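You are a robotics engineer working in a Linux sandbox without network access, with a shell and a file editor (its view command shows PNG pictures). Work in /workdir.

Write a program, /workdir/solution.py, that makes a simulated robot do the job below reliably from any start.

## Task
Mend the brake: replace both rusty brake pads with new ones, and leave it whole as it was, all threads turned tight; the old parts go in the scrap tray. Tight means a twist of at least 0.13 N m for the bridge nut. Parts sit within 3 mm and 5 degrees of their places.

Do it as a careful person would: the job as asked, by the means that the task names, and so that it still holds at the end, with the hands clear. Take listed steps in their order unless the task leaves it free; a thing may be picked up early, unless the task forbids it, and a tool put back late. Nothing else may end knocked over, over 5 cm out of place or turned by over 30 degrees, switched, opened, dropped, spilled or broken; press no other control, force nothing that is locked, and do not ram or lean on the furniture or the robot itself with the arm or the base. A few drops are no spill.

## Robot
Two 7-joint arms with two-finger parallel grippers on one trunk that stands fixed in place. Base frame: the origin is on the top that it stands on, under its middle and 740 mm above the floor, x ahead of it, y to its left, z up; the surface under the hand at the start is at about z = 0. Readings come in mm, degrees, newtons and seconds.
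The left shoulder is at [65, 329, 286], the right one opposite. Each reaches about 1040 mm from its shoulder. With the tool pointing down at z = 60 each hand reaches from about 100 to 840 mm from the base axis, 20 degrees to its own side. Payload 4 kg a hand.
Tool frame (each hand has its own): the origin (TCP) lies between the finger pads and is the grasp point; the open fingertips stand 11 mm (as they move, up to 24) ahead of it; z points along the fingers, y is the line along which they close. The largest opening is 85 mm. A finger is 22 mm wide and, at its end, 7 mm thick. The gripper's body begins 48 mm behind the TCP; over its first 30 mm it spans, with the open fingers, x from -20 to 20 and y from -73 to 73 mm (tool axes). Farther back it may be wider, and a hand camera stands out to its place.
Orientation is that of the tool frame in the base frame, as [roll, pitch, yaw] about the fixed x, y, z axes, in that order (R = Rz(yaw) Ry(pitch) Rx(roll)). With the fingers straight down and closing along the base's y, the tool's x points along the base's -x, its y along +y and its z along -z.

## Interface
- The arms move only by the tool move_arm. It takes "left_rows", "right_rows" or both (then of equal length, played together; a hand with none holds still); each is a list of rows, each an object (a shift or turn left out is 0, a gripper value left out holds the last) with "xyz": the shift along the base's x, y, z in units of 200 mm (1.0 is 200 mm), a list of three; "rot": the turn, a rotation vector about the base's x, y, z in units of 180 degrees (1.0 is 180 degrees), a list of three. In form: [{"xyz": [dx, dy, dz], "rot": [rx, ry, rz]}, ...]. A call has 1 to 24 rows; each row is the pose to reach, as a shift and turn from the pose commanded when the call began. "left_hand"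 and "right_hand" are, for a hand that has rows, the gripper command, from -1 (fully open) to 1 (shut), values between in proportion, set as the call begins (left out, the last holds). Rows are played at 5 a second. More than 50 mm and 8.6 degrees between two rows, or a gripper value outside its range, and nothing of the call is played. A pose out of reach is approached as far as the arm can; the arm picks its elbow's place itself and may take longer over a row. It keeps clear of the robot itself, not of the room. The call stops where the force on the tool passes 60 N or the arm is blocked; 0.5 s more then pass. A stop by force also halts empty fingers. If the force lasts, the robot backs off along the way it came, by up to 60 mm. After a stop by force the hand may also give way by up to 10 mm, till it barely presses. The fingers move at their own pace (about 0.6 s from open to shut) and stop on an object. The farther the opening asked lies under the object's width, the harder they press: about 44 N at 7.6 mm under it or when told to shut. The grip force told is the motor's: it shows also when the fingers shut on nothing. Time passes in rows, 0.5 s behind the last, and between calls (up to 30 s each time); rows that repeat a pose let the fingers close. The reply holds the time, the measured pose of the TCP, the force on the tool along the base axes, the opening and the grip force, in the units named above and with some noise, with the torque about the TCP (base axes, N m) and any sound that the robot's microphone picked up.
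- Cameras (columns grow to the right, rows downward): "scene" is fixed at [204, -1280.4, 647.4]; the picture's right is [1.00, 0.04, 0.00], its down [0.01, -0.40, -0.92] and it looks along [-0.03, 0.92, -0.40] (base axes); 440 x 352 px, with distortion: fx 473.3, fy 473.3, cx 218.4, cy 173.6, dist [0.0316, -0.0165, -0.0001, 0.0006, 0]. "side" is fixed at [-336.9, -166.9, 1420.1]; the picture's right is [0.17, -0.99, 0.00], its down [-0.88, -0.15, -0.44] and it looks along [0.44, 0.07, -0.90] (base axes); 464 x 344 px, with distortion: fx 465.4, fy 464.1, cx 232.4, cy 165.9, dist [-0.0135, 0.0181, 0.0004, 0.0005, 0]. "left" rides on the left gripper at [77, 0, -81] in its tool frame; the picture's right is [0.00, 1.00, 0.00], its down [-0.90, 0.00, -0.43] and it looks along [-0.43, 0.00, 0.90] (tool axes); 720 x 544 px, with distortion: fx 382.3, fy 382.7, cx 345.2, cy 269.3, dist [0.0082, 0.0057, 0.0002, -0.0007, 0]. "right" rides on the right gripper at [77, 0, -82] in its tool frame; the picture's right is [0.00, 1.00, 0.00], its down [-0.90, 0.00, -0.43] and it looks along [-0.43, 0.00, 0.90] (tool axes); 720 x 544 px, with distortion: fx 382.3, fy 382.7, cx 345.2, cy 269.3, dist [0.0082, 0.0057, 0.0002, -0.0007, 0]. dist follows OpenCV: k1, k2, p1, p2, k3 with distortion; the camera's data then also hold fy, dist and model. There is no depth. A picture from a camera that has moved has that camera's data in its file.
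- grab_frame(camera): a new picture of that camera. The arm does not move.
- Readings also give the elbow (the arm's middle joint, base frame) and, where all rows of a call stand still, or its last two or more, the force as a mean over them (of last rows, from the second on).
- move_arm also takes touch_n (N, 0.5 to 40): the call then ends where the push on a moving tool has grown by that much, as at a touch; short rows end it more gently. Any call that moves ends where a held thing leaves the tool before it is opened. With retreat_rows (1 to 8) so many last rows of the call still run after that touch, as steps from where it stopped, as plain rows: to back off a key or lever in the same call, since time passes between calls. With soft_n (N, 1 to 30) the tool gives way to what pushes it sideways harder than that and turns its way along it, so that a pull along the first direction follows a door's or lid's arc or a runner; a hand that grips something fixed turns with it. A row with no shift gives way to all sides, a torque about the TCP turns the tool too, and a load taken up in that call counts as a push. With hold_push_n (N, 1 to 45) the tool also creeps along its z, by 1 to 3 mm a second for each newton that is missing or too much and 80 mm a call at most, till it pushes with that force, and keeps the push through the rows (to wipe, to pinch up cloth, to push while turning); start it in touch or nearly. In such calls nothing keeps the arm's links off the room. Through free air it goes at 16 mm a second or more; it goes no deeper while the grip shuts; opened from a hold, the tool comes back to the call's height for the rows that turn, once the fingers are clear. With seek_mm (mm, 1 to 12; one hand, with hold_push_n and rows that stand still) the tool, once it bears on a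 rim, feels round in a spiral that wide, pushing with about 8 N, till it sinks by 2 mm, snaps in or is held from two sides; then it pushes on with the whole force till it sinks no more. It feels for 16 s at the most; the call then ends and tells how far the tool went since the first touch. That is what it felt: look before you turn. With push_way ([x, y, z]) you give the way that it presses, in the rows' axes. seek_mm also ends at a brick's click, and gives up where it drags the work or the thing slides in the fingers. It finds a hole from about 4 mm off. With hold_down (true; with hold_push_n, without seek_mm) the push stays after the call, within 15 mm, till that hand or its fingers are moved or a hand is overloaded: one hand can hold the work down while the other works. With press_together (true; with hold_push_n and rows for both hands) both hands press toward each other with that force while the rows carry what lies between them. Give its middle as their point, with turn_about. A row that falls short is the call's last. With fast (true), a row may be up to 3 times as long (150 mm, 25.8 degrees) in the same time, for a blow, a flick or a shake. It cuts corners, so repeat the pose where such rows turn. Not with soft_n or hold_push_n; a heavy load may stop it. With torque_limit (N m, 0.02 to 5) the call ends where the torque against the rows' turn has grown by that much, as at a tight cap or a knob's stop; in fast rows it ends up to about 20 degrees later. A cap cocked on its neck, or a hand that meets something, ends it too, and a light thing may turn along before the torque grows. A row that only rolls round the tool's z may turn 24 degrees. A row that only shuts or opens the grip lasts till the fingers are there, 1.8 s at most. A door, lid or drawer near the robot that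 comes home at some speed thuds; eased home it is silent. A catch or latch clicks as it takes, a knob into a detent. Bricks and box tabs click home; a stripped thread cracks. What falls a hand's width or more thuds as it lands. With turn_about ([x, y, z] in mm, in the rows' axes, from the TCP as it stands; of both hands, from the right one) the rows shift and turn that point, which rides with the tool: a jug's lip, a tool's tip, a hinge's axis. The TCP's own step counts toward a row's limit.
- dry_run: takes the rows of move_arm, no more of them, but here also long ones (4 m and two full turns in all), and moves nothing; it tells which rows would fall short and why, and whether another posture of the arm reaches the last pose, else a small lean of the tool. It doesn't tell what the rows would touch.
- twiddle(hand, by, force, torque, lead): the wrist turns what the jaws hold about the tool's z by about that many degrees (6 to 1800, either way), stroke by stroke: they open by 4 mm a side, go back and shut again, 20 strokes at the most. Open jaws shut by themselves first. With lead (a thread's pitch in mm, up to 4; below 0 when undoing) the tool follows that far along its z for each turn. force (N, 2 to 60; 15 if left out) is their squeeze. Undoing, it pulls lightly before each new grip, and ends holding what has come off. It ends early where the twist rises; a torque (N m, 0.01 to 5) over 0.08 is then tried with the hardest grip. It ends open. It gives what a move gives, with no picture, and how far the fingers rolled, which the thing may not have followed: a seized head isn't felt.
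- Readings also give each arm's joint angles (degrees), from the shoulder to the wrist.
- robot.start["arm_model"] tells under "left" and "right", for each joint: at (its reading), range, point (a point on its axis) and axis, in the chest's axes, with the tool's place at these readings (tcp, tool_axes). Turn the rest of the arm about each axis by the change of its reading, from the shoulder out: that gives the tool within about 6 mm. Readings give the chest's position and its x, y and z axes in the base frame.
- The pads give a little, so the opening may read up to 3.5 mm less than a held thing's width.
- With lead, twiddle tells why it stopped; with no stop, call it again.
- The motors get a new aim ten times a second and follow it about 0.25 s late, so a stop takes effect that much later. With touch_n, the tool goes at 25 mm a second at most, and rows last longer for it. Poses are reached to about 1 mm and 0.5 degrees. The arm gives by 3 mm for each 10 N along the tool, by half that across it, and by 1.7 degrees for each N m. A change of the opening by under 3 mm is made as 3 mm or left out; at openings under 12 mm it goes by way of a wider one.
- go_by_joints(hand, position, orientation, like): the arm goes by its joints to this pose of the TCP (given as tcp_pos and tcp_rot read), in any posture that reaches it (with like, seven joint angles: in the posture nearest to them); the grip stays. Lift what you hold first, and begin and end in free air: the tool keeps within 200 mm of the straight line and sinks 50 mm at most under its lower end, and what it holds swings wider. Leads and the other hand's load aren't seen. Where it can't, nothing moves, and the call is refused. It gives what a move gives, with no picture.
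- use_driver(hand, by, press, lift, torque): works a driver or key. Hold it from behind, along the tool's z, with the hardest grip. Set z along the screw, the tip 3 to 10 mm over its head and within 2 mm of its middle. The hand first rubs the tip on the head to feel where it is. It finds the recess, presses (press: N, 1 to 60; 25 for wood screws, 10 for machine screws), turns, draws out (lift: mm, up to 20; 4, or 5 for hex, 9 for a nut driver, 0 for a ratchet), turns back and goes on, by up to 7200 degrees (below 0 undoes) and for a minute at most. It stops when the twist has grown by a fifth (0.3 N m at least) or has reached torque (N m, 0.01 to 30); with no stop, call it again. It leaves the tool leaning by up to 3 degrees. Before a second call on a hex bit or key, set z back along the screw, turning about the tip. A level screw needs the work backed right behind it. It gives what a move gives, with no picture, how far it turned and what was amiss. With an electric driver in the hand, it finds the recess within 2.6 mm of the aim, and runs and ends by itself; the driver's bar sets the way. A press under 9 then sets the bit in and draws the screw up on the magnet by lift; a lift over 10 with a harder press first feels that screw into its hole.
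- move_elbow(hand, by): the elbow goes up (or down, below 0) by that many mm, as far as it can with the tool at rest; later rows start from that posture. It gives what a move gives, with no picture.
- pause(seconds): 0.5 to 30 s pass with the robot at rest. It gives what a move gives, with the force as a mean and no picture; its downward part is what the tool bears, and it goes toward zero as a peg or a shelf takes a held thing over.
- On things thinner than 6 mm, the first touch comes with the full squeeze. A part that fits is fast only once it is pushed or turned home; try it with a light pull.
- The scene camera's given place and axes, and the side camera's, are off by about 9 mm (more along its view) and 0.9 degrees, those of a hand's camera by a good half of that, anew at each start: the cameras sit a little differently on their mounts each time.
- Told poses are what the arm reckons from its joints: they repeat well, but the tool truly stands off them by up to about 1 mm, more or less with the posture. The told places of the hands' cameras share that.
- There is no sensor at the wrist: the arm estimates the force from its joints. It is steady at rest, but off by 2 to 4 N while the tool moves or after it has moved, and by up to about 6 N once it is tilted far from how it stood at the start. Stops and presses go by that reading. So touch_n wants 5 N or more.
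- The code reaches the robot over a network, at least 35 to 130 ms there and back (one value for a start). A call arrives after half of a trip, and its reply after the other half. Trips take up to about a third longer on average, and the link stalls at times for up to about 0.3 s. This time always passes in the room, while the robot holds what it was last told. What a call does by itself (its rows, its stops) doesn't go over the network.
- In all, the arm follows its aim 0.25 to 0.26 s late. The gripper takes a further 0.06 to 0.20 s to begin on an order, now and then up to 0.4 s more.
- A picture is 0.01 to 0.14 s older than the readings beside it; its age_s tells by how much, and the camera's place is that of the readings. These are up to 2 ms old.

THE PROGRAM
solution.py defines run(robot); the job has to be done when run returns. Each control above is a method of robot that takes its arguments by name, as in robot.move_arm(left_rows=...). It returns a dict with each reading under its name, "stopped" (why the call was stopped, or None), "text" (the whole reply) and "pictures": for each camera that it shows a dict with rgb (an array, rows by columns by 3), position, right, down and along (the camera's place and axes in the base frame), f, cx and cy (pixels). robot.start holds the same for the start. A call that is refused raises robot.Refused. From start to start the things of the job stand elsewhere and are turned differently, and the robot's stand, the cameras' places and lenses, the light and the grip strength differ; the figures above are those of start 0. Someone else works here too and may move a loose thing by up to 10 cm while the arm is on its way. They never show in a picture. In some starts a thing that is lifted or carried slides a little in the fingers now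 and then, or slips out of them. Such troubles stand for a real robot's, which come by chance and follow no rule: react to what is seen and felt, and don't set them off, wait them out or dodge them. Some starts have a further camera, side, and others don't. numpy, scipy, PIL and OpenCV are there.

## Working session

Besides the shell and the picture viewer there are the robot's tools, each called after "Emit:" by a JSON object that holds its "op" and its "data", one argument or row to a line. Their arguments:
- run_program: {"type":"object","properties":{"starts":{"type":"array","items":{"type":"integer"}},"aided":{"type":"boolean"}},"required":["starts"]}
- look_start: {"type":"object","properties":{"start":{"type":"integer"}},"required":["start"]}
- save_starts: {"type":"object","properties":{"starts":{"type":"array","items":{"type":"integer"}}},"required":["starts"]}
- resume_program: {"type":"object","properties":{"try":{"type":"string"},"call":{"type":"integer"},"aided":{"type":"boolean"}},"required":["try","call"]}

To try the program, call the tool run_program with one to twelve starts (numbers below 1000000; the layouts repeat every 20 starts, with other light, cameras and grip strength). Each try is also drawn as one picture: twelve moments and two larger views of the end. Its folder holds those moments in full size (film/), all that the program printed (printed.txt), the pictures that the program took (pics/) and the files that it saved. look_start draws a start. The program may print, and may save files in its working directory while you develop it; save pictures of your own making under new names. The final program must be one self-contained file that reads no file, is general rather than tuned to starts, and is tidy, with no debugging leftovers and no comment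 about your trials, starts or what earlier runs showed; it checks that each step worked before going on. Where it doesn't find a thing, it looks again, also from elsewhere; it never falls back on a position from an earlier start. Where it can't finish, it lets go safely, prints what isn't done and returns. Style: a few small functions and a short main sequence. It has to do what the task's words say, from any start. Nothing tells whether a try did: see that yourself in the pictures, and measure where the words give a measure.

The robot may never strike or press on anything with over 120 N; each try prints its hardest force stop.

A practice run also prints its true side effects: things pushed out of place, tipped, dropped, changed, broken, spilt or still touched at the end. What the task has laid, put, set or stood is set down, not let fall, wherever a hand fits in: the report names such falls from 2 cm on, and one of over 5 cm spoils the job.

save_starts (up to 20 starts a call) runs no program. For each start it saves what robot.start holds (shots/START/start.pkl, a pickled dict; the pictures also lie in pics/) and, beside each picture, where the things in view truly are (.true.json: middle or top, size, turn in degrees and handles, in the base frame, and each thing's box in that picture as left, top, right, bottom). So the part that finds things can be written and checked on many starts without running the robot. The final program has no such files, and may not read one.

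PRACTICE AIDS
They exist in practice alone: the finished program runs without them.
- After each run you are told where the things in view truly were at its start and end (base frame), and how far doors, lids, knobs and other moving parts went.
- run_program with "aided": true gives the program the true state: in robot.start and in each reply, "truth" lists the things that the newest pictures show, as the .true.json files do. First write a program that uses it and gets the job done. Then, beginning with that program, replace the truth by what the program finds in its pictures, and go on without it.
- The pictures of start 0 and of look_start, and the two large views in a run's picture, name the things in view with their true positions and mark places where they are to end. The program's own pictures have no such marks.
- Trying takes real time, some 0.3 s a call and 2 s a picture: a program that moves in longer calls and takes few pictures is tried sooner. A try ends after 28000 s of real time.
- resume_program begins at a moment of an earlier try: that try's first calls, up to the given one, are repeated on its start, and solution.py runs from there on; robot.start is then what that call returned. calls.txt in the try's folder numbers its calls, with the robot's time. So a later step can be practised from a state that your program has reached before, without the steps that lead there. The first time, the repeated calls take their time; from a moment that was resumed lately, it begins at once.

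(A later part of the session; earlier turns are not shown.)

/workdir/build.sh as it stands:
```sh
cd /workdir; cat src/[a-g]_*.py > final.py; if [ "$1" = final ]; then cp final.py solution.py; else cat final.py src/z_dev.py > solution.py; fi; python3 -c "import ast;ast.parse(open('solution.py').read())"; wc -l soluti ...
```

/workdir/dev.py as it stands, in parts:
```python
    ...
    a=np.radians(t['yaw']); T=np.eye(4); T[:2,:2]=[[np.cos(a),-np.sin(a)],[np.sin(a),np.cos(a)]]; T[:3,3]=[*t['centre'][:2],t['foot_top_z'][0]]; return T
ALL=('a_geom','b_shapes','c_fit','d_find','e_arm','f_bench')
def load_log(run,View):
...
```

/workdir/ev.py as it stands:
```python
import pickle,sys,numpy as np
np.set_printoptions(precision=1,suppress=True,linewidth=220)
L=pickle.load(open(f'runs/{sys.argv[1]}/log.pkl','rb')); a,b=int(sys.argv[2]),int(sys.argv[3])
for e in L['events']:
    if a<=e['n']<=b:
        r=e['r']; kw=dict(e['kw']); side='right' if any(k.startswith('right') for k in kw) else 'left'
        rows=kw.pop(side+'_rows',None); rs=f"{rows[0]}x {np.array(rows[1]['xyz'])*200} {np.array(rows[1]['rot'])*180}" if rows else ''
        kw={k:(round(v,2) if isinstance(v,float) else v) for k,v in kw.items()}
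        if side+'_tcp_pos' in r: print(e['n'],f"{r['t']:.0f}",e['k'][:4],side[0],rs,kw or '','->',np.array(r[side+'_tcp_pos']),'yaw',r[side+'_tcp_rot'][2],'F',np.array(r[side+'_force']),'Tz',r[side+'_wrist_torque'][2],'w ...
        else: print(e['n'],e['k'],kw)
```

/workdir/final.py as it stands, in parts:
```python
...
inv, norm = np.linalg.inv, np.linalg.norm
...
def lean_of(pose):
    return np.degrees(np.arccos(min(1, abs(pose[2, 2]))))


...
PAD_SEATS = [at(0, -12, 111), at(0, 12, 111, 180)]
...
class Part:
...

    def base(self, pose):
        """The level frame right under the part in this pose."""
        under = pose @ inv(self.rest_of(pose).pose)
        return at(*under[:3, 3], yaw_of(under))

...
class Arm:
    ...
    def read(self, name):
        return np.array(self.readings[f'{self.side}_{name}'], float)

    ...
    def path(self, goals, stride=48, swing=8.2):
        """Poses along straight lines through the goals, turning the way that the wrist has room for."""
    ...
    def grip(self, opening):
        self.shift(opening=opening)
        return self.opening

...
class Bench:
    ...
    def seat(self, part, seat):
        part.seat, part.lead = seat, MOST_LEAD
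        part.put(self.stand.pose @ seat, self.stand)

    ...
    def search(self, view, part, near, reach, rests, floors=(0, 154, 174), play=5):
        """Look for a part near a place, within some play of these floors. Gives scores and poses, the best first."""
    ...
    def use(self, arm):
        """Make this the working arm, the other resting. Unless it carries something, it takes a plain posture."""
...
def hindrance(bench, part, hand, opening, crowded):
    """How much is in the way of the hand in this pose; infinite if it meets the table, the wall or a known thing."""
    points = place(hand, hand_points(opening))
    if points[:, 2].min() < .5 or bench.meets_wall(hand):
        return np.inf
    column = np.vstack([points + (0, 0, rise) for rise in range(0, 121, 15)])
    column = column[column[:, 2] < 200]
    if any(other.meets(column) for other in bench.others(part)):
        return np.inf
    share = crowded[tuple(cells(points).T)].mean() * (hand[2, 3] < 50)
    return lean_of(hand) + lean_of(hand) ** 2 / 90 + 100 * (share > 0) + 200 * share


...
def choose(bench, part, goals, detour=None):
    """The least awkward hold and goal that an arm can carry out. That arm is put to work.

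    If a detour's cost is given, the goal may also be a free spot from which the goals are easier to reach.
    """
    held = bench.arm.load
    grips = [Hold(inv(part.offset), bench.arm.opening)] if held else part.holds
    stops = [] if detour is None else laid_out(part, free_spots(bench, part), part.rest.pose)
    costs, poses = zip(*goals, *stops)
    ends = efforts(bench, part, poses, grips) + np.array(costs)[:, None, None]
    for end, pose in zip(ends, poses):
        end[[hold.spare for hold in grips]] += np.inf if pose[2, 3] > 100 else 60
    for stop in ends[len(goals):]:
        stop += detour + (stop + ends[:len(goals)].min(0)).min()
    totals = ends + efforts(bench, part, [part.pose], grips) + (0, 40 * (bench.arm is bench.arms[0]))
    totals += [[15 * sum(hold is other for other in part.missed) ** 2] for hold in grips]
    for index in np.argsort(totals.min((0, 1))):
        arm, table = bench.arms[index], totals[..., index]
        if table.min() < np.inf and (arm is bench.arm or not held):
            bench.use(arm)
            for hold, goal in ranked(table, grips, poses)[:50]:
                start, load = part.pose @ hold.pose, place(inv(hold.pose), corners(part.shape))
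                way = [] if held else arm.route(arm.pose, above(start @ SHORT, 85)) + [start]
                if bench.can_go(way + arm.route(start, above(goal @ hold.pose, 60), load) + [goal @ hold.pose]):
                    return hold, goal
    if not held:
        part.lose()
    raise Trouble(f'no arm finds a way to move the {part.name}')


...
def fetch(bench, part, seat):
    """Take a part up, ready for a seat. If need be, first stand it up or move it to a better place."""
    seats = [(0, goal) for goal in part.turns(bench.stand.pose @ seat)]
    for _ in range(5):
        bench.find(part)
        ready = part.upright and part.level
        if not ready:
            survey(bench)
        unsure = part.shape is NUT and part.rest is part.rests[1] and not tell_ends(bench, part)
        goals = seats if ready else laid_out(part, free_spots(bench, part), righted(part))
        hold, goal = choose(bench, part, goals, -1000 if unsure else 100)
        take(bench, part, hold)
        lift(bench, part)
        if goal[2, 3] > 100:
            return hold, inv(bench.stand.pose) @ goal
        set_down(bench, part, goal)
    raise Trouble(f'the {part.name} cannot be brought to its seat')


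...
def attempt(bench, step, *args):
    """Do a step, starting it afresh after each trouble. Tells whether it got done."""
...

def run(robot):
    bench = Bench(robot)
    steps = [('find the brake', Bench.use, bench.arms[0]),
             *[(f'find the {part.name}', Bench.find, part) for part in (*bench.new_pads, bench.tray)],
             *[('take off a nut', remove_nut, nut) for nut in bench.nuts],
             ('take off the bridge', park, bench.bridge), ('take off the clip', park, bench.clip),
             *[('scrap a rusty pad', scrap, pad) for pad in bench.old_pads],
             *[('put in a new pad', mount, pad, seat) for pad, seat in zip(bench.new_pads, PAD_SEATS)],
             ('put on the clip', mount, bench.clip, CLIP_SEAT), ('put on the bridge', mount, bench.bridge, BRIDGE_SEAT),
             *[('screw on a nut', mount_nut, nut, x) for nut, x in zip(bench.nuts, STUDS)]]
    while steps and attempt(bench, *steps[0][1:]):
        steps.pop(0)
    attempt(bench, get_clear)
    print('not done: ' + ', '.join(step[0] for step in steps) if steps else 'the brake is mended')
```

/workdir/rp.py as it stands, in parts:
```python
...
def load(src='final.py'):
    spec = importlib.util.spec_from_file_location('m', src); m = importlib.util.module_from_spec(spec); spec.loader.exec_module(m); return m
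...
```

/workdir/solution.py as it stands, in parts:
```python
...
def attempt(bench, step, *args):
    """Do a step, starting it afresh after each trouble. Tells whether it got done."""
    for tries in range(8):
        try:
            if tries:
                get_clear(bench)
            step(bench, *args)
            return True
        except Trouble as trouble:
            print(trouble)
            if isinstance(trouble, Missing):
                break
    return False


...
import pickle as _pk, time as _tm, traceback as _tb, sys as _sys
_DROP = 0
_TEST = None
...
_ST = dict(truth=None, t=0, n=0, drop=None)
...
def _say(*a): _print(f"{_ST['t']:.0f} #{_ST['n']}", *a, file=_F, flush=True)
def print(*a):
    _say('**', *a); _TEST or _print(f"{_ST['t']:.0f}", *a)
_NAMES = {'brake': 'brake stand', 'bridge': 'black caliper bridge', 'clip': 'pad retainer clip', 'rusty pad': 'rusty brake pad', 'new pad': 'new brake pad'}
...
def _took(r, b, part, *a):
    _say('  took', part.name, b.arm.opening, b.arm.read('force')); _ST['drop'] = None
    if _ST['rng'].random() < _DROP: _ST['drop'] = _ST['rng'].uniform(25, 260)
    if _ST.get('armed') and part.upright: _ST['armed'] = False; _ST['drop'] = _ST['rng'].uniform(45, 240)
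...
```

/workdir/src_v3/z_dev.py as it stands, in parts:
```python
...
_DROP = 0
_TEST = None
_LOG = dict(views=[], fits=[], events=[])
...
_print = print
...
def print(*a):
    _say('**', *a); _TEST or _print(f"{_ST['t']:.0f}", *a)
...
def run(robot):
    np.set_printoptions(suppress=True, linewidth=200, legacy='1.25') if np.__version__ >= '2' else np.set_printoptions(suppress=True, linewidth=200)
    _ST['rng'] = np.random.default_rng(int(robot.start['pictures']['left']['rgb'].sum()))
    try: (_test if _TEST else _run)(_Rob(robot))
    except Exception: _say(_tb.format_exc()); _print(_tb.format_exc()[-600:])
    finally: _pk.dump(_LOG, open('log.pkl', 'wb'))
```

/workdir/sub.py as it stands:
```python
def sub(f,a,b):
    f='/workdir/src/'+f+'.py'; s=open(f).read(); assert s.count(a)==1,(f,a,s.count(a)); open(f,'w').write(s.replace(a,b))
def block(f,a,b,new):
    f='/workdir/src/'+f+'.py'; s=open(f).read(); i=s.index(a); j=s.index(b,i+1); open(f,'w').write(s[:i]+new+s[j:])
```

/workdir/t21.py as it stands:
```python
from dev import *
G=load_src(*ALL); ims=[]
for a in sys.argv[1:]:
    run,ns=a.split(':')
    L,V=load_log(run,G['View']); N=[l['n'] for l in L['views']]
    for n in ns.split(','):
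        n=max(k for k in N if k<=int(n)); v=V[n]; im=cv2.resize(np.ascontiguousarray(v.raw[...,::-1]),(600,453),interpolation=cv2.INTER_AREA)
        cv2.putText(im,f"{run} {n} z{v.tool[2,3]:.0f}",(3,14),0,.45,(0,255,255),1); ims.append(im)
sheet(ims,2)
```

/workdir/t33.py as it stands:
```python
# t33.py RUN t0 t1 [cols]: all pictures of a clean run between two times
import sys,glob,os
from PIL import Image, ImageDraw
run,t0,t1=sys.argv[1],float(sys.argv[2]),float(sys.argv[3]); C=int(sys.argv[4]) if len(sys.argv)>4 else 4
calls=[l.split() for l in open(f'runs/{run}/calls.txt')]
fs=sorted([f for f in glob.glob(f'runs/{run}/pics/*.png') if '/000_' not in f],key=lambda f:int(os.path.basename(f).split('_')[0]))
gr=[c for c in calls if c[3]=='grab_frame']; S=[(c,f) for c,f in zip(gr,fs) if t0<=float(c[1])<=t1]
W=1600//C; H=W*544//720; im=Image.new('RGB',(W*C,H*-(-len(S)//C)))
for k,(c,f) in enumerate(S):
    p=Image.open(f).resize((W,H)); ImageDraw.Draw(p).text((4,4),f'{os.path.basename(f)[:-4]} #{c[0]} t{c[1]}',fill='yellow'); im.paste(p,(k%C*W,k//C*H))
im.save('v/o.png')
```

```bash
cd /workdir; python3 - <<'E'
from sub import *
sub('g_job','''    return lean_of(hand) + lean_of(hand) ** 2 / 90 + 100 * (share > 0) + 200 * share
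''','''    lean = lean_of(hand)
    return lean + lean ** 2 / 90 + (100 * (share > 0) + 200 * share) * (1 + lean / 15)
''')
sub('g_job','''    totals += [[15 * sum(hold is other for other in part.missed) ** 2] for hold in grips]
''','''    totals += [[part.distrust(hold)] for hold in grips]
''')
sub('b_shapes','''    def base(self, pose):
''','''    def distrust(self, hold):
        """What it counts against a hold that it has missed before, or that others on the same faces have."""
        alike = [other for other in self.missed if other.width == hold.width]
        return 15 * sum(other is hold for other in alike) ** 2 + 60 * len(alike[1:])

    def base(self, pose):
''')
sub('g_job','''        hold, goal = choose(bench, part, goals, -1000 if unsure else 100)
''','''        hold, goal = choose(bench, part, goals, -1000 if unsure or part.missed and not ready else 100)
''')
sub('z_dev','''def run(robot):
''','''def _resume(rob):
    S = _pk.load(open('/workdir/shots/57/start.pkl', 'rb')); now = rob.start
    rob.start = S; b = Bench(rob); b.arms[0].readings.update({k: v for k, v in now.items() if k not in ('pictures', 'arm_model')})
    b.arms[0].resting = True; b.arm = b.arms[1]; b.arm.grip(85); b.use(b.arms[1])
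    for p in (b.clip, b.bridge, *b.nuts, *b.old_pads): p.seat = None; p.holder = None; p.offset = None; p.known = False
    b.seat(b.new_pads[0], PAD_SEATS[0])
    for p in (b.tray, b.clip, b.bridge, *b.nuts): attempt(b, Bench.find, p)
    _print(attempt(b, mount, b.new_pads[1], PAD_SEATS[1])); attempt(b, get_clear)
def run(robot):
''')
sub('z_dev',"(_test if _TEST else _run)","(_resume if _TEST == 'resume' else _test if _TEST else _run)")
sub('z_dev',"int(robot.start['pictures']['left']['rgb'].sum())","int(robot.start['pictures']['left']['rgb'].sum()) if _TEST != 'resume' else 0")
sub('z_dev',"_TEST = None","_TEST = 'resume'")
E
sh build.sh; ls shots/57 2>&1; sed -n 326,336p runs/029_start57/calls.txt
```

```text
1636 solution.py
ls: cannot access 'shots/57': No such file or directory
326 566.1 s move_arm
327 566.1 s grab_frame
328 569.6 s move_arm
329 570.8 s move_arm
330 571.5 s move_arm
331 572.5 s move_arm
332 575.0 s go_by_joints
333 575.7 s go_by_joints
334 575.8 s dry_run
335 577.9 s move_arm
336 578.0 s grab_frame
```

Emit:
{"op": "save_starts", "data": {
  "starts": [57]
}}

```text
shots/57: start.pkl, pics/000_scene.true.json, pics/000_right.true.json, pics/000_left.true.json, pics/000_side.true.json
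```

Emit:
{"op": "resume_program", "data": {
  "try": "029_start57",
  "call": 333,
  "aided": false
}}

```text
start 57: the program ran to its end; ended at 1085 s after 388 calls; force stops 0; side effects: bk pad0 on the floor; picture: runs/031_start57/film.png
truly, at the start (base frame, mm): new brake pad middle [240.0, -332.0, 42.0], turned -90.0 degrees; new brake pad middle [296.0, -333.0, 42.0], turned -90.0 degrees; pad retainer clip middle [200.0, -50.0, 164.0], turned -90.0 degrees; black caliper bridge middle [200.0, -50.0, 162.0], turned -90.0 degrees; bridge nut middle [200.0, -3.0, 180.0], turned -90.0 degrees; bridge nut middle [200.0, -97.0, 180.0], turned -90.0 degrees; rusty brake pad middle [188.0, -50.0, 145.0], turned -90.0 degrees; rusty brake pad middle [212.0, -50.0, 145.0], turned 90.0 degrees; scrap top [210.0, 220.0, 4.0], turned -90.0 degrees; brake leaflet middle [511.0, -357.0, 133.0], turned -89.0 degrees; slotted pad block middle [268.0, -332.0, 11.0], turned -90.0 degrees; brake stand middle [205.0, -50.0, 90.0], turned -90.0 degrees
truly, at the end (base frame, mm): new brake pad middle [536.0, 212.0, -733.0], turned -147.0 degrees; new brake pad middle [188.0, -50.0, 145.0], turned -90.0 degrees; pad retainer clip middle [500.0, 90.0, 10.0], turned -89.0 degrees; black caliper bridge middle [440.0, 80.0, 6.0], turned -90.0 degrees; bridge nut middle [382.0, 29.0, 12.0], turned 60.0 degrees; bridge nut middle [372.0, 100.0, 12.0], turned 60.0 degrees; rusty brake pad middle [232.0, 184.0, 38.0], turned -90.0 degrees; rusty brake pad middle [235.0, 252.0, 38.0], turned 90.0 degrees; scrap top [210.0, 220.0, 4.0], turned -90.0 degrees; brake stand middle [205.0, -50.0, 90.0], turned -90.0 degrees; brake leaflet middle [511.0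, -357.0, 133.0], turned -89.0 degrees
False
```

```bash
cd /workdir; ls runs | tail -4; grep -n "mount new pad" runs/031_start57/trace.txt; awk '/mount new pad/{f=1} f' runs/031_start57/trace.txt | grep -vE "  fit brake|  dry |search .* \[\]$|q0.00 " | cut -c1-170 | head -50
```

```text
029_start49
029_start54
029_start57
031_start57
34:720 #138 ===== mount new pad cpu 38
720 #138 ===== mount new pad cpu 38
727 #143   search new pad at [147  52 400] [(1.86, ''), (0.84, '')]
733 #149 measure new pad 1.91 tilt 0 [192  51   7] 
768 #165 calibrated left [ 72.58  -5.68 -85.72 -20.17 -20.35  88.49] 
768 #166 choose left new pad w24 rest2>2 lean 0>0 twist 38 0 [192  53   7] [-248  107    7] cpu 47
774 #169   fit new pad z139 q0.63 lead 0.40 
778 #172   fit new pad z66 q0.57 lead 0.40 
783 #176 ** the fingers did not shut squarely on the new pad
802 #184   search new pad at [128  69 402] [(1.83, ''), (1.41, '')]
807 #190 measure new pad 1.91 tilt 0 [190  53   7] 
821 #195 choose left new pad w24 rest2>2 lean 0>0 twist 37 -35 [190  53   7] [-279  163    7] cpu 56
825 #197   fit new pad z136 q0.65 lead 0.40 
829 #200   fit new pad z66 q0.56 lead 0.40 
834 #204 ** the fingers did not shut squarely on the new pad
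853 #212   search new pad at [127  69 400] [(1.84, ''), (1.41, '')]
859 #218 measure new pad 1.91 tilt 0 [190  54   7] 
872 #223 choose left new pad w40 rest2>2 lean 0>0 twist -53 27 [190  54   7] [-216  180    7] cpu 65
877 #225   fit new pad z136 q0.91 lead 0.40 
881 #228   fit new pad z66 q0.78 lead 0.40 
887 #233   took new pad 40.0 [-0.5 -1.1 -1.6]
890 #236   load new pad q0.92 [ 0.1 -0.  -0.   0.   0.2 -0.2] 
895 #238   load new pad q0.90 [-0.4  0.2  0.   0.   0.2 -0.1] 
903 #244   fit new pad z76 q0.82 lead 0.40 
916 #249 choose left new pad w24 rest2>0 lean 50>40 twist 66 -86 [-216  180    7] [-330  250    0] cpu 72
921 #251   fit new pad z127 q0.65 lead 0.40 
925 #254   fit new pad z57 q0.76 lead 0.40 
930 #259   took new pad 23.9 [ 3.1 -2.8 -0.7]
934 #262   load new pad q0.66 [ 0.  -0.6 -0.  -0.   0.  -0. ] 
938 #263   !! heard: thud | stopped in row 15 (left hand): the held thing left the tool; 
938 #263 ** the new pad slipped out of the fingers
940 #264   !! heard: thud, thud
951 #274   search new pad at [161  26 401] [(0.37, ''), (0.32, '')]
960 #283   search new pad at [ -1 220 402] [(0.51, ''), (0.37, '')]
964 #286   search new pad at [102  -7 399] [(0.39, ''), (0.23, '')]
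979 #299   search new pad at [161  25 290] [(0.36, ''), (0.3, '')]
991 #311   search new pad at [102  -7 290] [(0.39, ''), (0.36, '')]
1018 #326   search new pad at [-188  169  400] [(0.22, ''), (0.15, '')]
1022 #329   search new pad at [146  52 400] [(0.72, ''), (0.49, '')]
1026 #335 measure new pad 0.49 tilt 0 [ 29 -44   8] 
1038 #344   search new pad at [  1 219 399] [(0.53, ''), (0.36, '')]
1040 #347   search new pad at [113  38 400] [(0.41, ''), (0.39, '')]
1047 #353   search new pad at [-100 -128  400] [(0.29, ''), (0.29, '')]
1060 #363   search new pad at [-170   80  290] [(0.38, ''), (0.31, '')]
1066 #372   search new pad at [112  38 291] [(0.79, ''), (0.39, '')]
1070 #378 measure new pad 0.49 tilt 0 [ 32 -44   8] 
1079 #384 ** the new pad is nowhere to be seen
1079 #384 ===== get_clear cpu 92
```

```bash
cd /workdir; python3 ev.py 031_start57 255 265 | cut -c1-200; python3 t33.py 031_start57 900 962 4
```

```text
255 926 move l 1x [-0.8 -1.7 -1.5] [0.  0.1 0.1]  -> [381.2 252.2  55.7] yaw 89.7 F [ 3.2 -2.4  0.2] Tz -0.21 w 35.6 
256 927 move l 3x [ -0.   -0.  -13.5] [-0. -0. -0.] {'touch_n': 10} -> [381.  252.   42.1] yaw 90.7 F [ 2.  -1.9  1.1] Tz -0.05 w 35.6 
257 929 move l 5x [ -0.  -19.1 -16. ] [0. 0. 0.] {'touch_n': 10} -> [380.3 232.8  25.8] yaw 90.4 F [ 1.9 -1.6  0.5] Tz -0.15 w 35.6 
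258 930 move l 1x [0.9 0.6 0.3] [ 0.  -0.2 -0.2]  -> [382.  233.7  25.9] yaw 89.9 F [ 2.3 -2.8 -0.5] Tz -0.21 w 35.6 
259 930 move l 1x [0. 0. 0.] [0. 0. 0.] {'left_hand': 1.0} -> [382.1 233.7  25.8] yaw 90.0 F [ 3.1 -2.8 -0.7] Tz -0.24 w 23.9 
260 932 move l 5x [ 0.  0. 25.] [0. 0. 0.] {'touch_n': 15} -> [381.4 233.7  51.1] yaw 89.9 F [ 1.9 -2.3 -3.9] Tz -0.23 w 23.9 
261 934 move l 5x [  0.    0.  209.7] [-0.  0.  0.]  -> [382.5 234.  259.8] yaw 89.9 F [ 3.5 -1.9 -2. ] Tz -0.34 w 23.9 
262 grab_frame {'camera': 'left'}
263 938 move l 21x [55.2 58.6 43.5] [  33.7 -101.8 -109.4]  -> [419.2 274.  289.6] yaw -7.2 F [ 0.2 -1.  -1.4] Tz 0.04 w 0.0 stopped in row 15 (left hand): the held 
264 940 move l 1x [0. 0. 0.] [0. 0. 0.] {'left_hand': 0.53} -> [419.1 273.8 290.6] yaw -7.2 F [-0.1 -1.8 -2.3] Tz 0.02 w 20.0 
265 941 move l 1x [0. 0. 0.] [0. 0. 0.] {'touch_n': 20} -> [419.1 273.8 290.5] yaw -7.2 F [-0.1 -1.8 -2.2] Tz 0.01 w 20.0 Traceback (most recent call last):
    fh = fp.fileno()
         ^^^^^^^^^
AttributeError: '_idat' object has no attribute 'fileno'

During handling of the above exception, another exception occurred:

Traceback (most recent call last):
  File "/workdir/t33.py", line 11, in <module>
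    im.save('v/o.png')
    ~~~~~~~^^^^^^^^^^^
ValueError: cannot write empty image
```

View /workdir/v/o.png

```bash
cd /workdir; python3 t21.py 031_start57:249,262,274,283
```

```text
(no output)
```

View /workdir/v/o.png

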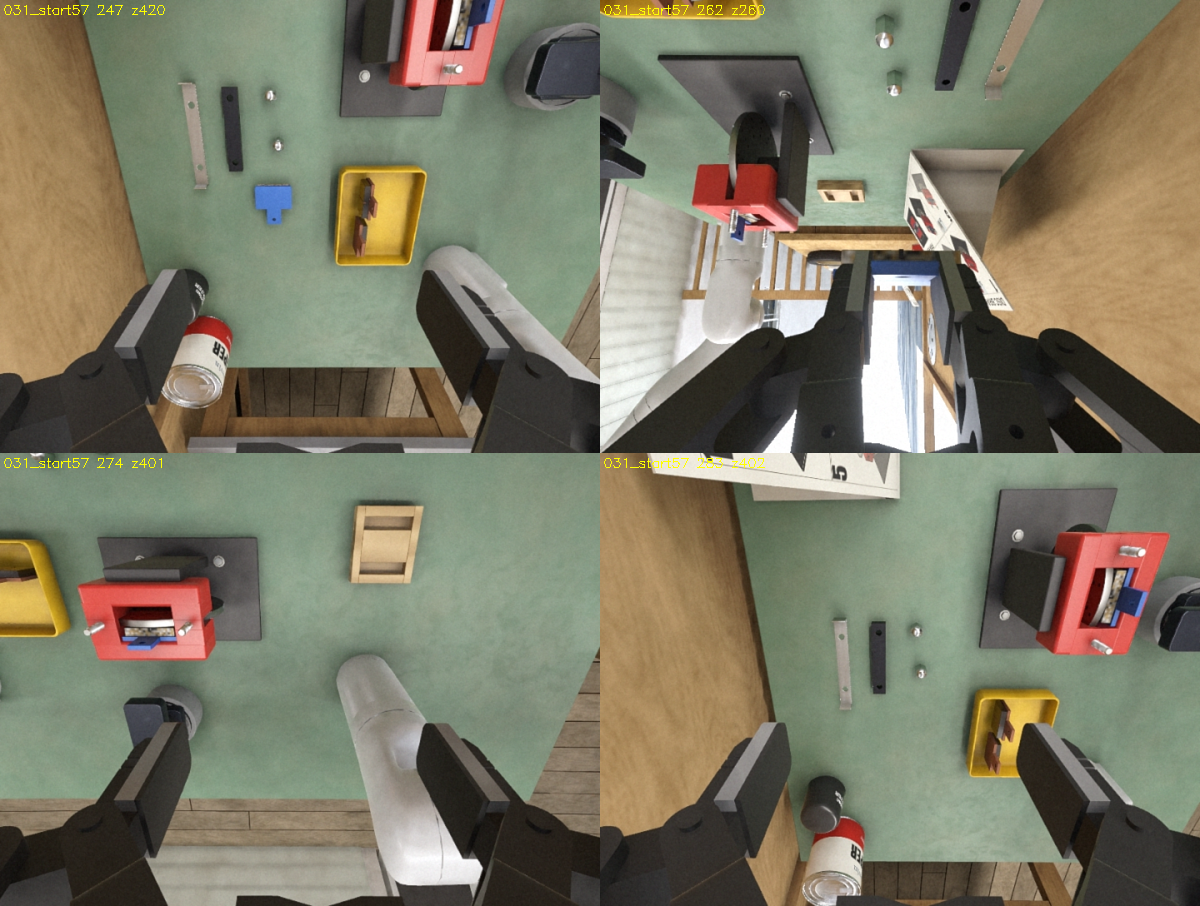

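View /workdir/runs/031_start57/film.png

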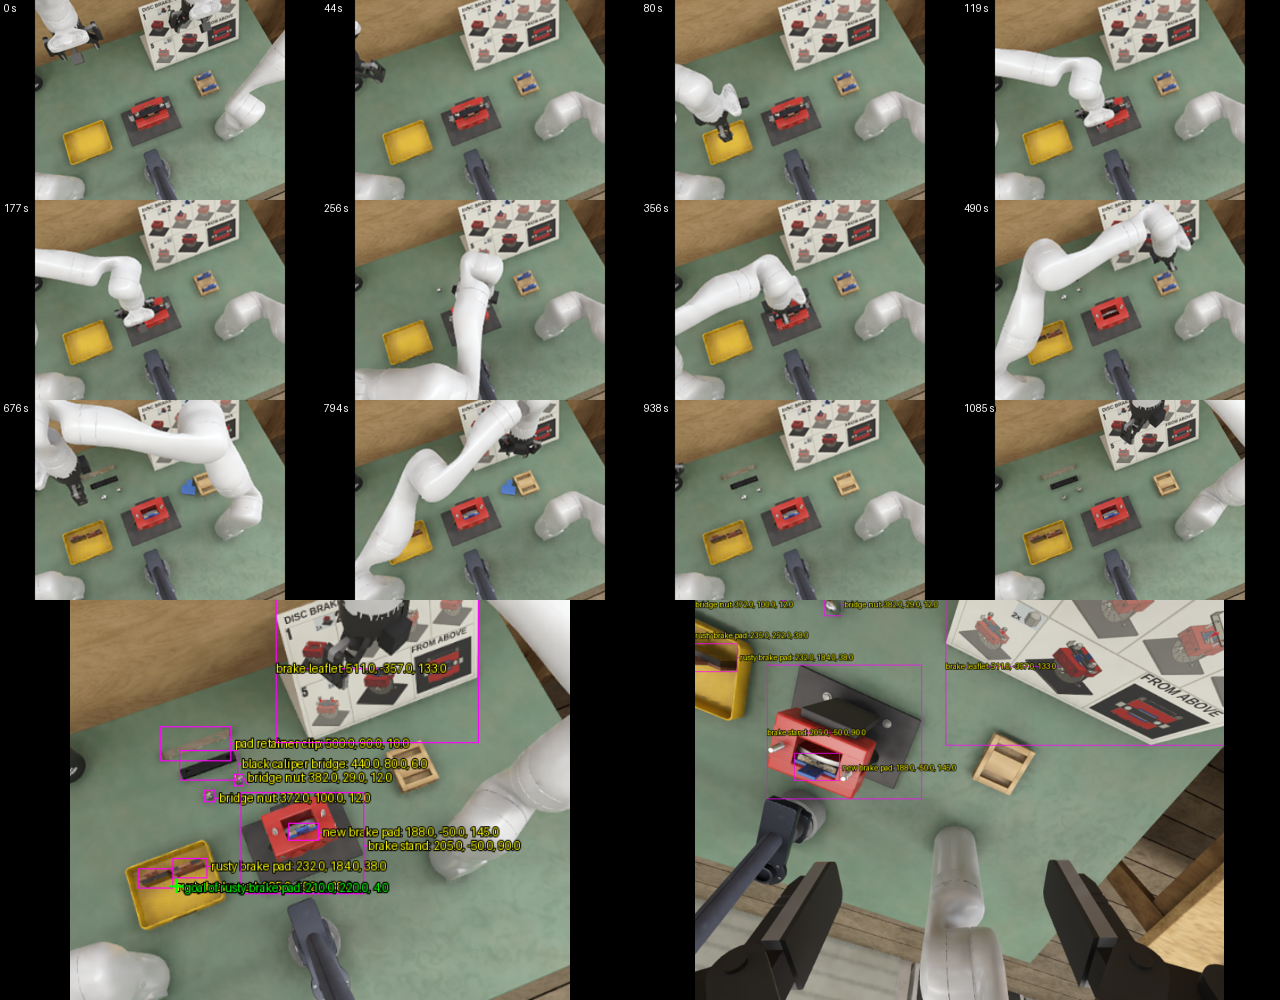

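```bash
cd /workdir; cat > t35.py <<'E'
import glob,re,pickle,os,numpy as np
rows=[]
for r in sorted(glob.glob('runs/0*_start*')):
    if not os.path.exists(r+'/trace.txt'): continue
    T=open(r+'/trace.txt').read().split('\n')
    try: L=pickle.load(open(r+'/log.pkl','rb')); E={e['n']:e for e in L['events']}; S=[v for v in L['views'] if v['parts'][0][1] is not None][-1]['parts'][0][1]
    except Exception: continue
    for i,l in enumerate(T):
        m=re.search(r'#(\d+) \*\* the (.*) (slipped out|was dropped)',l)
        if not m: continue
        e=E[int(m[1])]; side='right' if any(k.startswith('right') for k in e['kw']) else 'left'
        p=(np.linalg.inv(S)@np.r_[e['r'][side+'_tcp_pos'],1])[:3]; end=None
        for k in T[i+1:]:
            c=re.search(r'choose \w+ '+m[2]+r' .*twist \S+ \S+ \[(.*?)\]',k)
            if c: end=np.array(c[1].split(),float); break
            if 'nowhere' in k: break
        rows.append((r[5:],m[2],m[3][:4],p.round(),end))
for name in ('bridge nut','new pad','rusty pad','bridge','clip'):
    R=[x for x in rows if x[1]==name]; d=[np.linalg.norm(x[3][:2]-x[4][:2]) for x in R if x[4] is not None and x[3][2]>180]; lo=[np.linalg.norm(x[3][:2]-x[4][:2]) for x in R if x[4] is not None and x[3][2]<=180]
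    print(name,len(R),'high',len(d),np.percentile(d,[50,90,100]).round() if d else '','low',len(lo),np.percentile(lo,[50,100]).round() if lo else '','lost:',[(x[0],x[2],x[3].tolist()) for x in R if x[4] is None])
print('real',[(x[0][:3]+x[0][9:],x[1][:3]+x[1][-3:],x[3].astype(int).tolist()) for x in rows if x[2]=='slip'])
E
python3 t35.py; grep -l floor runs/*/printed.txt
```

```text
bridge nut 76 high 61 [ 28. 161. 339.] low 11 [ 10. 147.] lost: [('018_start21', 'was ', [-201.0, 116.0, 179.0]), ('019_start13', 'was ', [-20.0, 135.0, 263.0]), ('019_start21', 'was ', [-64.0, 135.0, 264.0]), ('020_start13', 'was ', [-30.0, 82.0, 262.0])]
new pad 9 high 8 [ 50. 147. 252.] low 0  lost: [('031_start57', 'slip', [-324.0, 219.0, 290.0])]
rusty pad 16 high 14 [ 32. 170. 257.] low 0  lost: [('023_start16', 'was ', [-163.0, 3.0, 308.0]), ('023_start2', 'was ', [-91.0, -1.0, 308.0])]
bridge 29 high 24 [ 44. 112. 567.] low 4 [39. 49.] lost: [('022_start12', 'was ', [-75.0, 160.0, 261.0])]
clip 22 high 18 [ 72. 206. 384.] low 1 [61. 61.] lost: [('016_start19', 'slip', [-154.0, 320.0, 51.0]), ('021_start12', 'was ', [-274.0, 128.0, 261.0]), ('021_start7', 'was ', [3.0, 240.0, 260.0])]
real [('01512', 'ruspad', [3, -18, 215]), ('01612', 'ruspad', [5, -18, 228]), ('01613', 'ruspad', [2, -19, 307]), ('01613', 'ruspad', [-13, -63, 210]), ('01619', 'clilip', [-154, 320, 51]), ('0166', 'ruspad', [2, 21, 210]), ('01819', 'clilip', [-152, 289, 178]), ('01821', 'brinut', [-69, 172, 263]), ('01821', 'bridge', [-150, 190, 61]), ('01918', 'brinut', [-97, 185, 241]), ('01918', 'brinut', [-147, 310, 219]), ('02018', 'brinut', [-11, 177, 64]), ('02018', 'brinut', [-77, 56, 263]), ('02021', 'brinut', [-29, 182, 53]), ('02021', 'brinut', [-80, 201, 260]), ('0203', 'brinut', [0, 161, 260]), ('0217', 'brinut',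 [-48, 3, 263]), ('0224', 'clilip', [-260, 165, 261]), ('02426', 'brinut', [-147, 170, 154]), ('02426', 'bridge', [-24, 0, 207]), ('02427', 'brinut', [-48, 0, 229]), ('02427', 'newpad', [0, 15, 249]), ('02427', 'bridge', [23, 31, 261]), ('02429', 'bridge', [-41, 246, 219]), ('02430', 'clilip', [-74, 0, 261]), ('02431', 'brinut', [-46, -1, 265]), ('02535', 'brinut', [-96, 123, 263]), ('02536', 'brinut', [-45, 76, 263]), ('02536', 'bridge', [-30, 11, 261]), ('02540', 'newpad', [90, 5, 307]), ('02543', 'brinut', [-44, 133, 262]), ('02545', 'brinut', [47, 0, 233]), ('02733', 'brinut', [-86, 176, 220]), ('02949', 'brinut', [-46, 4, 263]), ('02957', 'newpad', [109, 22, 307]), ('03157', 'newpad', [-324, 219, 290])]
```

```bash
cd /workdir; python3 - <<'E'
from sub import *
sub('g_job','for tries in range(8):','for tries in range(12):')
sub('z_dev',"_TEST = 'resume'\n_LOG","_TEST = None\n_LOG")
sub('z_dev',"_DROP = 0","_DROP = .22")
sub('z_dev',"uniform(25, 260)","uniform(40, 450)")
sub('z_dev',"_say('**', *a); _TEST or _print(f\"{_ST['t']:.0f}\", *a)","_say('**', *a); (_TEST or _DROP and 'done' not in str(a) and 'mended' not in str(a)) or _print(f\"{_ST['t']:.0f}\", *a)")
E
sh build.sh; grep -n "^_DROP\|^_TEST" solution.py
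```

```text
1636 solution.py
1489:_DROP = .22
1490:_TEST = None
```

Emit:
{"op": "run_program", "data": {
  "starts": [1,3,5,8,9,10,14,17],
  "aided": true
}}

```text
start 1: the program ran to its end; ended at 1416 s after 822 calls; force stops 0; side effects: bk old0 was dropped, not set down; picture: runs/032_start1/film.png
truly, at the start (base frame, mm): new brake pad middle [228.0, -332.0, 42.0], turned -112.0 degrees; new brake pad middle [280.0, -353.0, 42.0], turned -112.0 degrees; pad retainer clip middle [150.0, -100.0, 164.0], turned -90.0 degrees; black caliper bridge middle [150.0, -100.0, 162.0], turned -90.0 degrees; bridge nut middle [150.0, -53.0, 180.0], turned -90.0 degrees; bridge nut middle [150.0, -147.0, 180.0], turned -90.0 degrees; rusty brake pad middle [138.0, -100.0, 145.0], turned -90.0 degrees; rusty brake pad middle [162.0, -100.0, 145.0], turned 90.0 degrees; scrap top [160.0, 170.0, 4.0], turned -90.0 degrees; brake leaflet middle [463.0, -495.0, 133.0], turned -89.0 degrees; slotted pad block middle [254.0, -343.0, 11.0], turned -112.0 degrees; brake stand middle [155.0, -100.0, 90.0], turned -90.0 degrees
truly, at the end (base frame, mm): new brake pad middle [138.0, -101.0, 145.0], turned -89.0 degrees; new brake pad middle [162.0, -101.0, 145.0], turned 90.0 degrees; pad retainer clip middle [151.0, -101.0, 164.0], turned -89.0 degrees; black caliper bridge middle [150.0, -101.0, 162.0], turned -90.0 degrees; bridge nut middle [150.0, -53.0, 180.0], turned -65.0 degrees; bridge nut middle [151.0, -147.0, 180.0], turned -143.0 degrees; rusty brake pad middle [142.0, 189.0, 11.0], turned 34.0 degrees; rusty brake pad middle [182.0, 134.0, 38.0], turned 90.0 degrees; scrap top [159.0, 165.0, 4.0], turned -90.0 degrees
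1416 the brake is mended

start 3: the program ran to its end; ended at 1052 s after 608 calls; force stops 0; side effects: none; picture: runs/032_start3/film.png
truly, at the start (base frame, mm): new brake pad middle [182.0, -244.0, 42.0], turned -103.0 degrees; new brake pad middle [237.0, -256.0, 42.0], turned -103.0 degrees; pad retainer clip middle [200.0, 50.0, 164.0], turned -90.0 degrees; black caliper bridge middle [200.0, 50.0, 162.0], turned -90.0 degrees; bridge nut middle [200.0, 97.0, 180.0], turned -90.0 degrees; bridge nut middle [200.0, 3.0, 180.0], turned -90.0 degrees; rusty brake pad middle [188.0, 50.0, 145.0], turned -90.0 degrees; rusty brake pad middle [212.0, 50.0, 145.0], turned 90.0 degrees; scrap top [210.0, 320.0, 4.0], turned -90.0 degrees; brake stand middle [205.0, 50.0, 90.0], turned -90.0 degrees; brake leaflet middle [481.0, -252.0, 133.0], turned -90.0 degrees; scrap tray middle [210.0, 320.0, 18.0], turned -90.0 degrees; slotted pad block middle [210.0, -250.0, 11.0], turned -103.0 degrees; black spin-on filter middle [550.0, 470.0, 41.0], turned -90.0 degrees
truly, at the end (base frame, mm): new brake pad middle [212.0, 49.0, 145.0], turned 90.0 degrees; new brake pad middle [188.0, 50.0, 145.0], turned -90.0 degrees; pad retainer clip middle [201.0, 49.0, 164.0], turned -90.0 degrees; black caliper bridge middle [201.0, 49.0, 162.0], turned -90.0 degrees; bridge nut middle [201.0, 96.0, 180.0], turned -164.0 degrees; bridge nut middle [200.0, 2.0, 180.0], turned 70.0 degrees; rusty brake pad middle [234.0, 283.0, 38.0], turned 90.0 degrees; rusty brake pad middle [236.0, 355.0, 38.0], turned 90.0 degrees; scrap top [210.0, 320.0, 4.0], turned -90.0 degrees; brake stand middle [205.0, 49.0, 90.0], turned -90.0 degrees
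1052 the brake is mended

start 5: the program ran to its end; ended at 1282 s after 792 calls; force stops 0; side effects: none; picture: runs/032_start5/film.png
truly, at the start (base frame, mm): new brake pad middle [294.0, -207.0, 42.0], turned -67.0 degrees; new brake pad middle [346.0, -185.0, 42.0], turned -67.0 degrees; pad retainer clip middle [250.0, 50.0, 164.0], turned -90.0 degrees; black caliper bridge middle [250.0, 50.0, 162.0], turned -90.0 degrees; bridge nut middle [250.0, 97.0, 180.0], turned -90.0 degrees; bridge nut middle [250.0, 3.0, 180.0], turned -90.0 degrees; rusty brake pad middle [238.0, 50.0, 145.0], turned -90.0 degrees; rusty brake pad middle [262.0, 50.0, 145.0], turned 90.0 degrees; scrap top [260.0, 320.0, 4.0], turned -90.0 degrees; brake stand middle [255.0, 50.0, 90.0], turned -90.0 degrees; slotted pad block middle [320.0, -196.0, 11.0], turned -67.0 degrees; scrap tray middle [260.0, 320.0, 18.0], turned -90.0 degrees
truly, at the end (base frame, mm): new brake pad middle [237.0, 52.0, 145.0], turned -90.0 degrees; new brake pad middle [261.0, 51.0, 145.0], turned 90.0 degrees; pad retainer clip middle [249.0, 51.0, 164.0], turned -90.0 degrees; black caliper bridge middle [249.0, 51.0, 162.0], turned -90.0 degrees; bridge nut middle [249.0, 99.0, 180.0], turned 147.0 degrees; bridge nut middle [250.0, 5.0, 180.0], turned 9.0 degrees; rusty brake pad middle [283.0, 355.0, 38.0], turned -90.0 degrees; rusty brake pad middle [286.0, 284.0, 38.0], turned 90.0 degrees; scrap top [260.0, 320.0, 4.0], turned -90.0 degrees; brake stand middle [255.0, 52.0, 90.0], turned -90.0 degrees
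1282 the brake is mended

start 8: the program ran to its end; ended at 846 s after 514 calls; force stops 0; side effects: none; picture: runs/032_start8/film.png
truly, at the start (base frame, mm): new brake pad middle [183.0, -148.0, 42.0], turned -60.0 degrees; new brake pad middle [231.0, -120.0, 42.0], turned -60.0 degrees; pad retainer clip middle [250.0, 100.0, 164.0], turned -90.0 degrees; black caliper bridge middle [250.0, 100.0, 162.0], turned -90.0 degrees; bridge nut middle [250.0, 147.0, 180.0], turned -90.0 degrees; bridge nut middle [250.0, 53.0, 180.0], turned -90.0 degrees; rusty brake pad middle [238.0, 100.0, 145.0], turned -90.0 degrees; rusty brake pad middle [262.0, 100.0, 145.0], turned 90.0 degrees; scrap top [260.0, 370.0, 4.0], turned -90.0 degrees; brake stand middle [255.0, 100.0, 90.0], turned -90.0 degrees; brake leaflet middle [524.0, -146.0, 133.0], turned -81.0 degrees; slotted pad block middle [207.0, -134.0, 11.0], turned -60.0 degrees; scrap tray middle [260.0, 370.0, 18.0], turned -90.0 degrees
truly, at the end (base frame, mm): new brake pad middle [231.0, 32.0, 15.0], turned 26.0 degrees; new brake pad middle [237.0, 99.0, 145.0], turned -90.0 degrees; pad retainer clip middle [501.0, 247.0, 10.0], turned -90.0 degrees; black caliper bridge middle [429.0, 298.0, 6.0], turned -89.0 degrees; bridge nut middle [383.0, 160.0, 12.0], turned 160.0 degrees; bridge nut middle [440.0, 169.0, 12.0], turned 60.0 degrees; rusty brake pad middle [282.0, 405.0, 38.0], turned 90.0 degrees; rusty brake pad middle [283.0, 339.0, 38.0], turned 90.0 degrees; scrap top [260.0, 370.0, 4.0], turned -90.0 degrees; brake stand middle [254.0, 99.0, 90.0], turned -90.0 degrees
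846 not done: put in a new pad, put on the clip, put on the bridge, screw on a nut, screw on a nut

start 9: the program ran to its end; ended at 1345 s after 808 calls; force stops 0; side effects: none; picture: runs/032_start9/film.png
truly, at the start (base frame, mm): new brake pad middle [432.0, -297.0, 42.0], turned -61.0 degrees; new brake pad middle [481.0, -270.0, 42.0], turned -61.0 degrees; pad retainer clip middle [318.0, -106.0, 164.0], turned -45.0 degrees; black caliper bridge middle [318.0, -106.0, 162.0], turned -45.0 degrees; bridge nut middle [285.0, -73.0, 180.0], turned -45.0 degrees; bridge nut middle [351.0, -139.0, 180.0], turned -45.0 degrees; rusty brake pad middle [310.0, -114.0, 145.0], turned -45.0 degrees; rusty brake pad middle [326.0, -98.0, 145.0], turned 135.0 degrees; scrap top [134.0, 92.0, 4.0], turned -45.0 degrees; brake stand middle [322.0, -102.0, 90.0], turned -45.0 degrees
truly, at the end (base frame, mm): new brake pad middle [325.0, -98.0, 145.0], turned 135.0 degrees; new brake pad middle [309.0, -114.0, 145.0], turned -45.0 degrees; pad retainer clip middle [317.0, -107.0, 164.0], turned -45.0 degrees; black caliper bridge middle [318.0, -107.0, 162.0], turned -45.0 degrees; bridge nut middle [284.0, -73.0, 180.0], turned -166.0 degrees; bridge nut middle [350.0, -139.0, 180.0], turned 75.0 degrees; rusty brake pad middle [177.0, 82.0, 38.0], turned -45.0 degrees; rusty brake pad middle [129.0, 129.0, 38.0], turned 135.0 degrees; scrap top [134.0, 92.0, 4.0], turned -45.0 degrees
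1345 the brake is mended

start 10: the program ran to its end; ended at 1012 s after 565 calls; force stops 0; side effects: bk old1 was dropped, not set down; picture: runs/032_start10/film.png
truly, at the start (base frame, mm): new brake pad middle [201.0, -160.0, 42.0], turned -74.0 degrees; new brake pad middle [255.0, -144.0, 42.0], turned -74.0 degrees; pad retainer clip middle [350.0, 100.0, 164.0], turned -90.0 degrees; black caliper bridge middle [350.0, 100.0, 162.0], turned -90.0 degrees; bridge nut middle [350.0, 147.0, 180.0], turned -90.0 degrees; bridge nut middle [350.0, 53.0, 180.0], turned -90.0 degrees; rusty brake pad middle [338.0, 100.0, 145.0], turned -90.0 degrees; rusty brake pad middle [362.0, 100.0, 145.0], turned 90.0 degrees; scrap top [360.0, 370.0, 4.0], turned -90.0 degrees; brake stand middle [355.0, 100.0, 90.0], turned -90.0 degrees; brake leaflet middle [551.0, -243.0, 133.0], turned -88.0 degrees; scrap tray middle [360.0, 370.0, 18.0], turned -90.0 degrees; slotted pad block middle [228.0, -152.0, 11.0], turned -74.0 degrees
truly, at the end (base frame, mm): new brake pad middle [338.0, 101.0, 145.0], turned -90.0 degrees; new brake pad middle [362.0, 101.0, 145.0], turned 90.0 degrees; pad retainer clip middle [350.0, 99.0, 164.0], turned -90.0 degrees; black caliper bridge middle [351.0, 99.0, 162.0], turned -90.0 degrees; bridge nut middle [350.0, 147.0, 180.0], turned 44.0 degrees; bridge nut middle [350.0, 53.0, 180.0], turned -88.0 degrees; rusty brake pad middle [339.0, 405.0, 38.0], turned 90.0 degrees; rusty brake pad middle [344.0, 324.0, 38.0], turned -84.0 degrees; scrap top [360.0, 370.0, 4.0], turned -90.0 degrees; brake stand middle [355.0, 100.0, 90.0], turned -90.0 degrees
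1012 the brake is mended

start 14: the program ran to its end; ended at 2140 s after 1463 calls; force stops 0; side effects: none; picture: runs/032_start14/film.png
truly, at the start (base frame, mm): new brake pad middle [94.0, -185.0, 42.0], turned -52.0 degrees; new brake pad middle [138.0, -151.0, 42.0], turned -52.0 degrees; pad retainer clip middle [200.0, 50.0, 164.0], turned -90.0 degrees; black caliper bridge middle [200.0, 50.0, 162.0], turned -90.0 degrees; bridge nut middle [200.0, 97.0, 180.0], turned -90.0 degrees; bridge nut middle [200.0, 3.0, 180.0], turned -90.0 degrees; rusty brake pad middle [188.0, 50.0, 145.0], turned -90.0 degrees; rusty brake pad middle [212.0, 50.0, 145.0], turned 90.0 degrees; scrap top [210.0, 320.0, 4.0], turned -90.0 degrees; black spin-on filter middle [550.0, 470.0, 41.0], turned -90.0 degrees; brake stand middle [205.0, 50.0, 90.0], turned -90.0 degrees; caliper paint can middle [530.0, 600.0, 63.0], turned -90.0 degrees; brake leaflet middle [489.0, -233.0, 133.0], turned -92.0 degrees
truly, at the end (base frame, mm): new brake pad middle [211.0, 51.0, 145.0], turned 89.0 degrees; new brake pad middle [186.0, 52.0, 145.0], turned -91.0 degrees; pad retainer clip middle [198.0, 52.0, 164.0], turned -91.0 degrees; black caliper bridge middle [199.0, 52.0, 162.0], turned -91.0 degrees; bridge nut middle [199.0, 98.0, 180.0], turned 134.0 degrees; bridge nut middle [198.0, 4.0, 180.0], turned 124.0 degrees; rusty brake pad middle [233.0, 282.0, 38.0], turned -89.0 degrees; rusty brake pad middle [232.0, 355.0, 38.0], turned 91.0 degrees; scrap top [210.0, 320.0, 4.0], turned -90.0 degrees; brake stand middle [204.0, 51.0, 90.0], turned -91.0 degrees
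2140 the brake is mended

start 17: the program ran to its end; ended at 965 s after 539 calls; force stops 0; side effects: none; picture: runs/032_start17/film.png
truly, at the start (base frame, mm): new brake pad middle [240.0, -332.0, 42.0], turned -90.0 degrees; new brake pad middle [296.0, -333.0, 42.0], turned -90.0 degrees; pad retainer clip middle [200.0, -50.0, 164.0], turned -90.0 degrees; black caliper bridge middle [200.0, -50.0, 162.0], turned -90.0 degrees; bridge nut middle [200.0, -3.0, 180.0], turned -90.0 degrees; bridge nut middle [200.0, -97.0, 180.0], turned -90.0 degrees; rusty brake pad middle [188.0, -50.0, 145.0], turned -90.0 degrees; rusty brake pad middle [212.0, -50.0, 145.0], turned 90.0 degrees; scrap top [210.0, 220.0, 4.0], turned -90.0 degrees; brake leaflet middle [511.0, -357.0, 133.0], turned -89.0 degrees; slotted pad block middle [268.0, -332.0, 11.0], turned -90.0 degrees; black spin-on filter middle [550.0, 370.0, 41.0], turned -90.0 degrees; brake stand middle [205.0, -50.0, 90.0], turned -90.0 degrees
truly, at the end (base frame, mm): new brake pad middle [211.0, -48.0, 145.0], turned 90.0 degrees; new brake pad middle [188.0, -49.0, 145.0], turned -91.0 degrees; pad retainer clip middle [200.0, -48.0, 164.0], turned -91.0 degrees; black caliper bridge middle [199.0, -49.0, 162.0], turned -91.0 degrees; bridge nut middle [200.0, -1.0, 180.0], turned -174.0 degrees; bridge nut middle [199.0, -95.0, 180.0], turned 121.0 degrees; rusty brake pad middle [233.0, 183.0, 38.0], turned -90.0 degrees; rusty brake pad middle [232.0, 251.0, 38.0], turned 90.0 degrees; scrap top [210.0, 220.0, 4.0], turned -90.0 degrees
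965 the brake is mended
```

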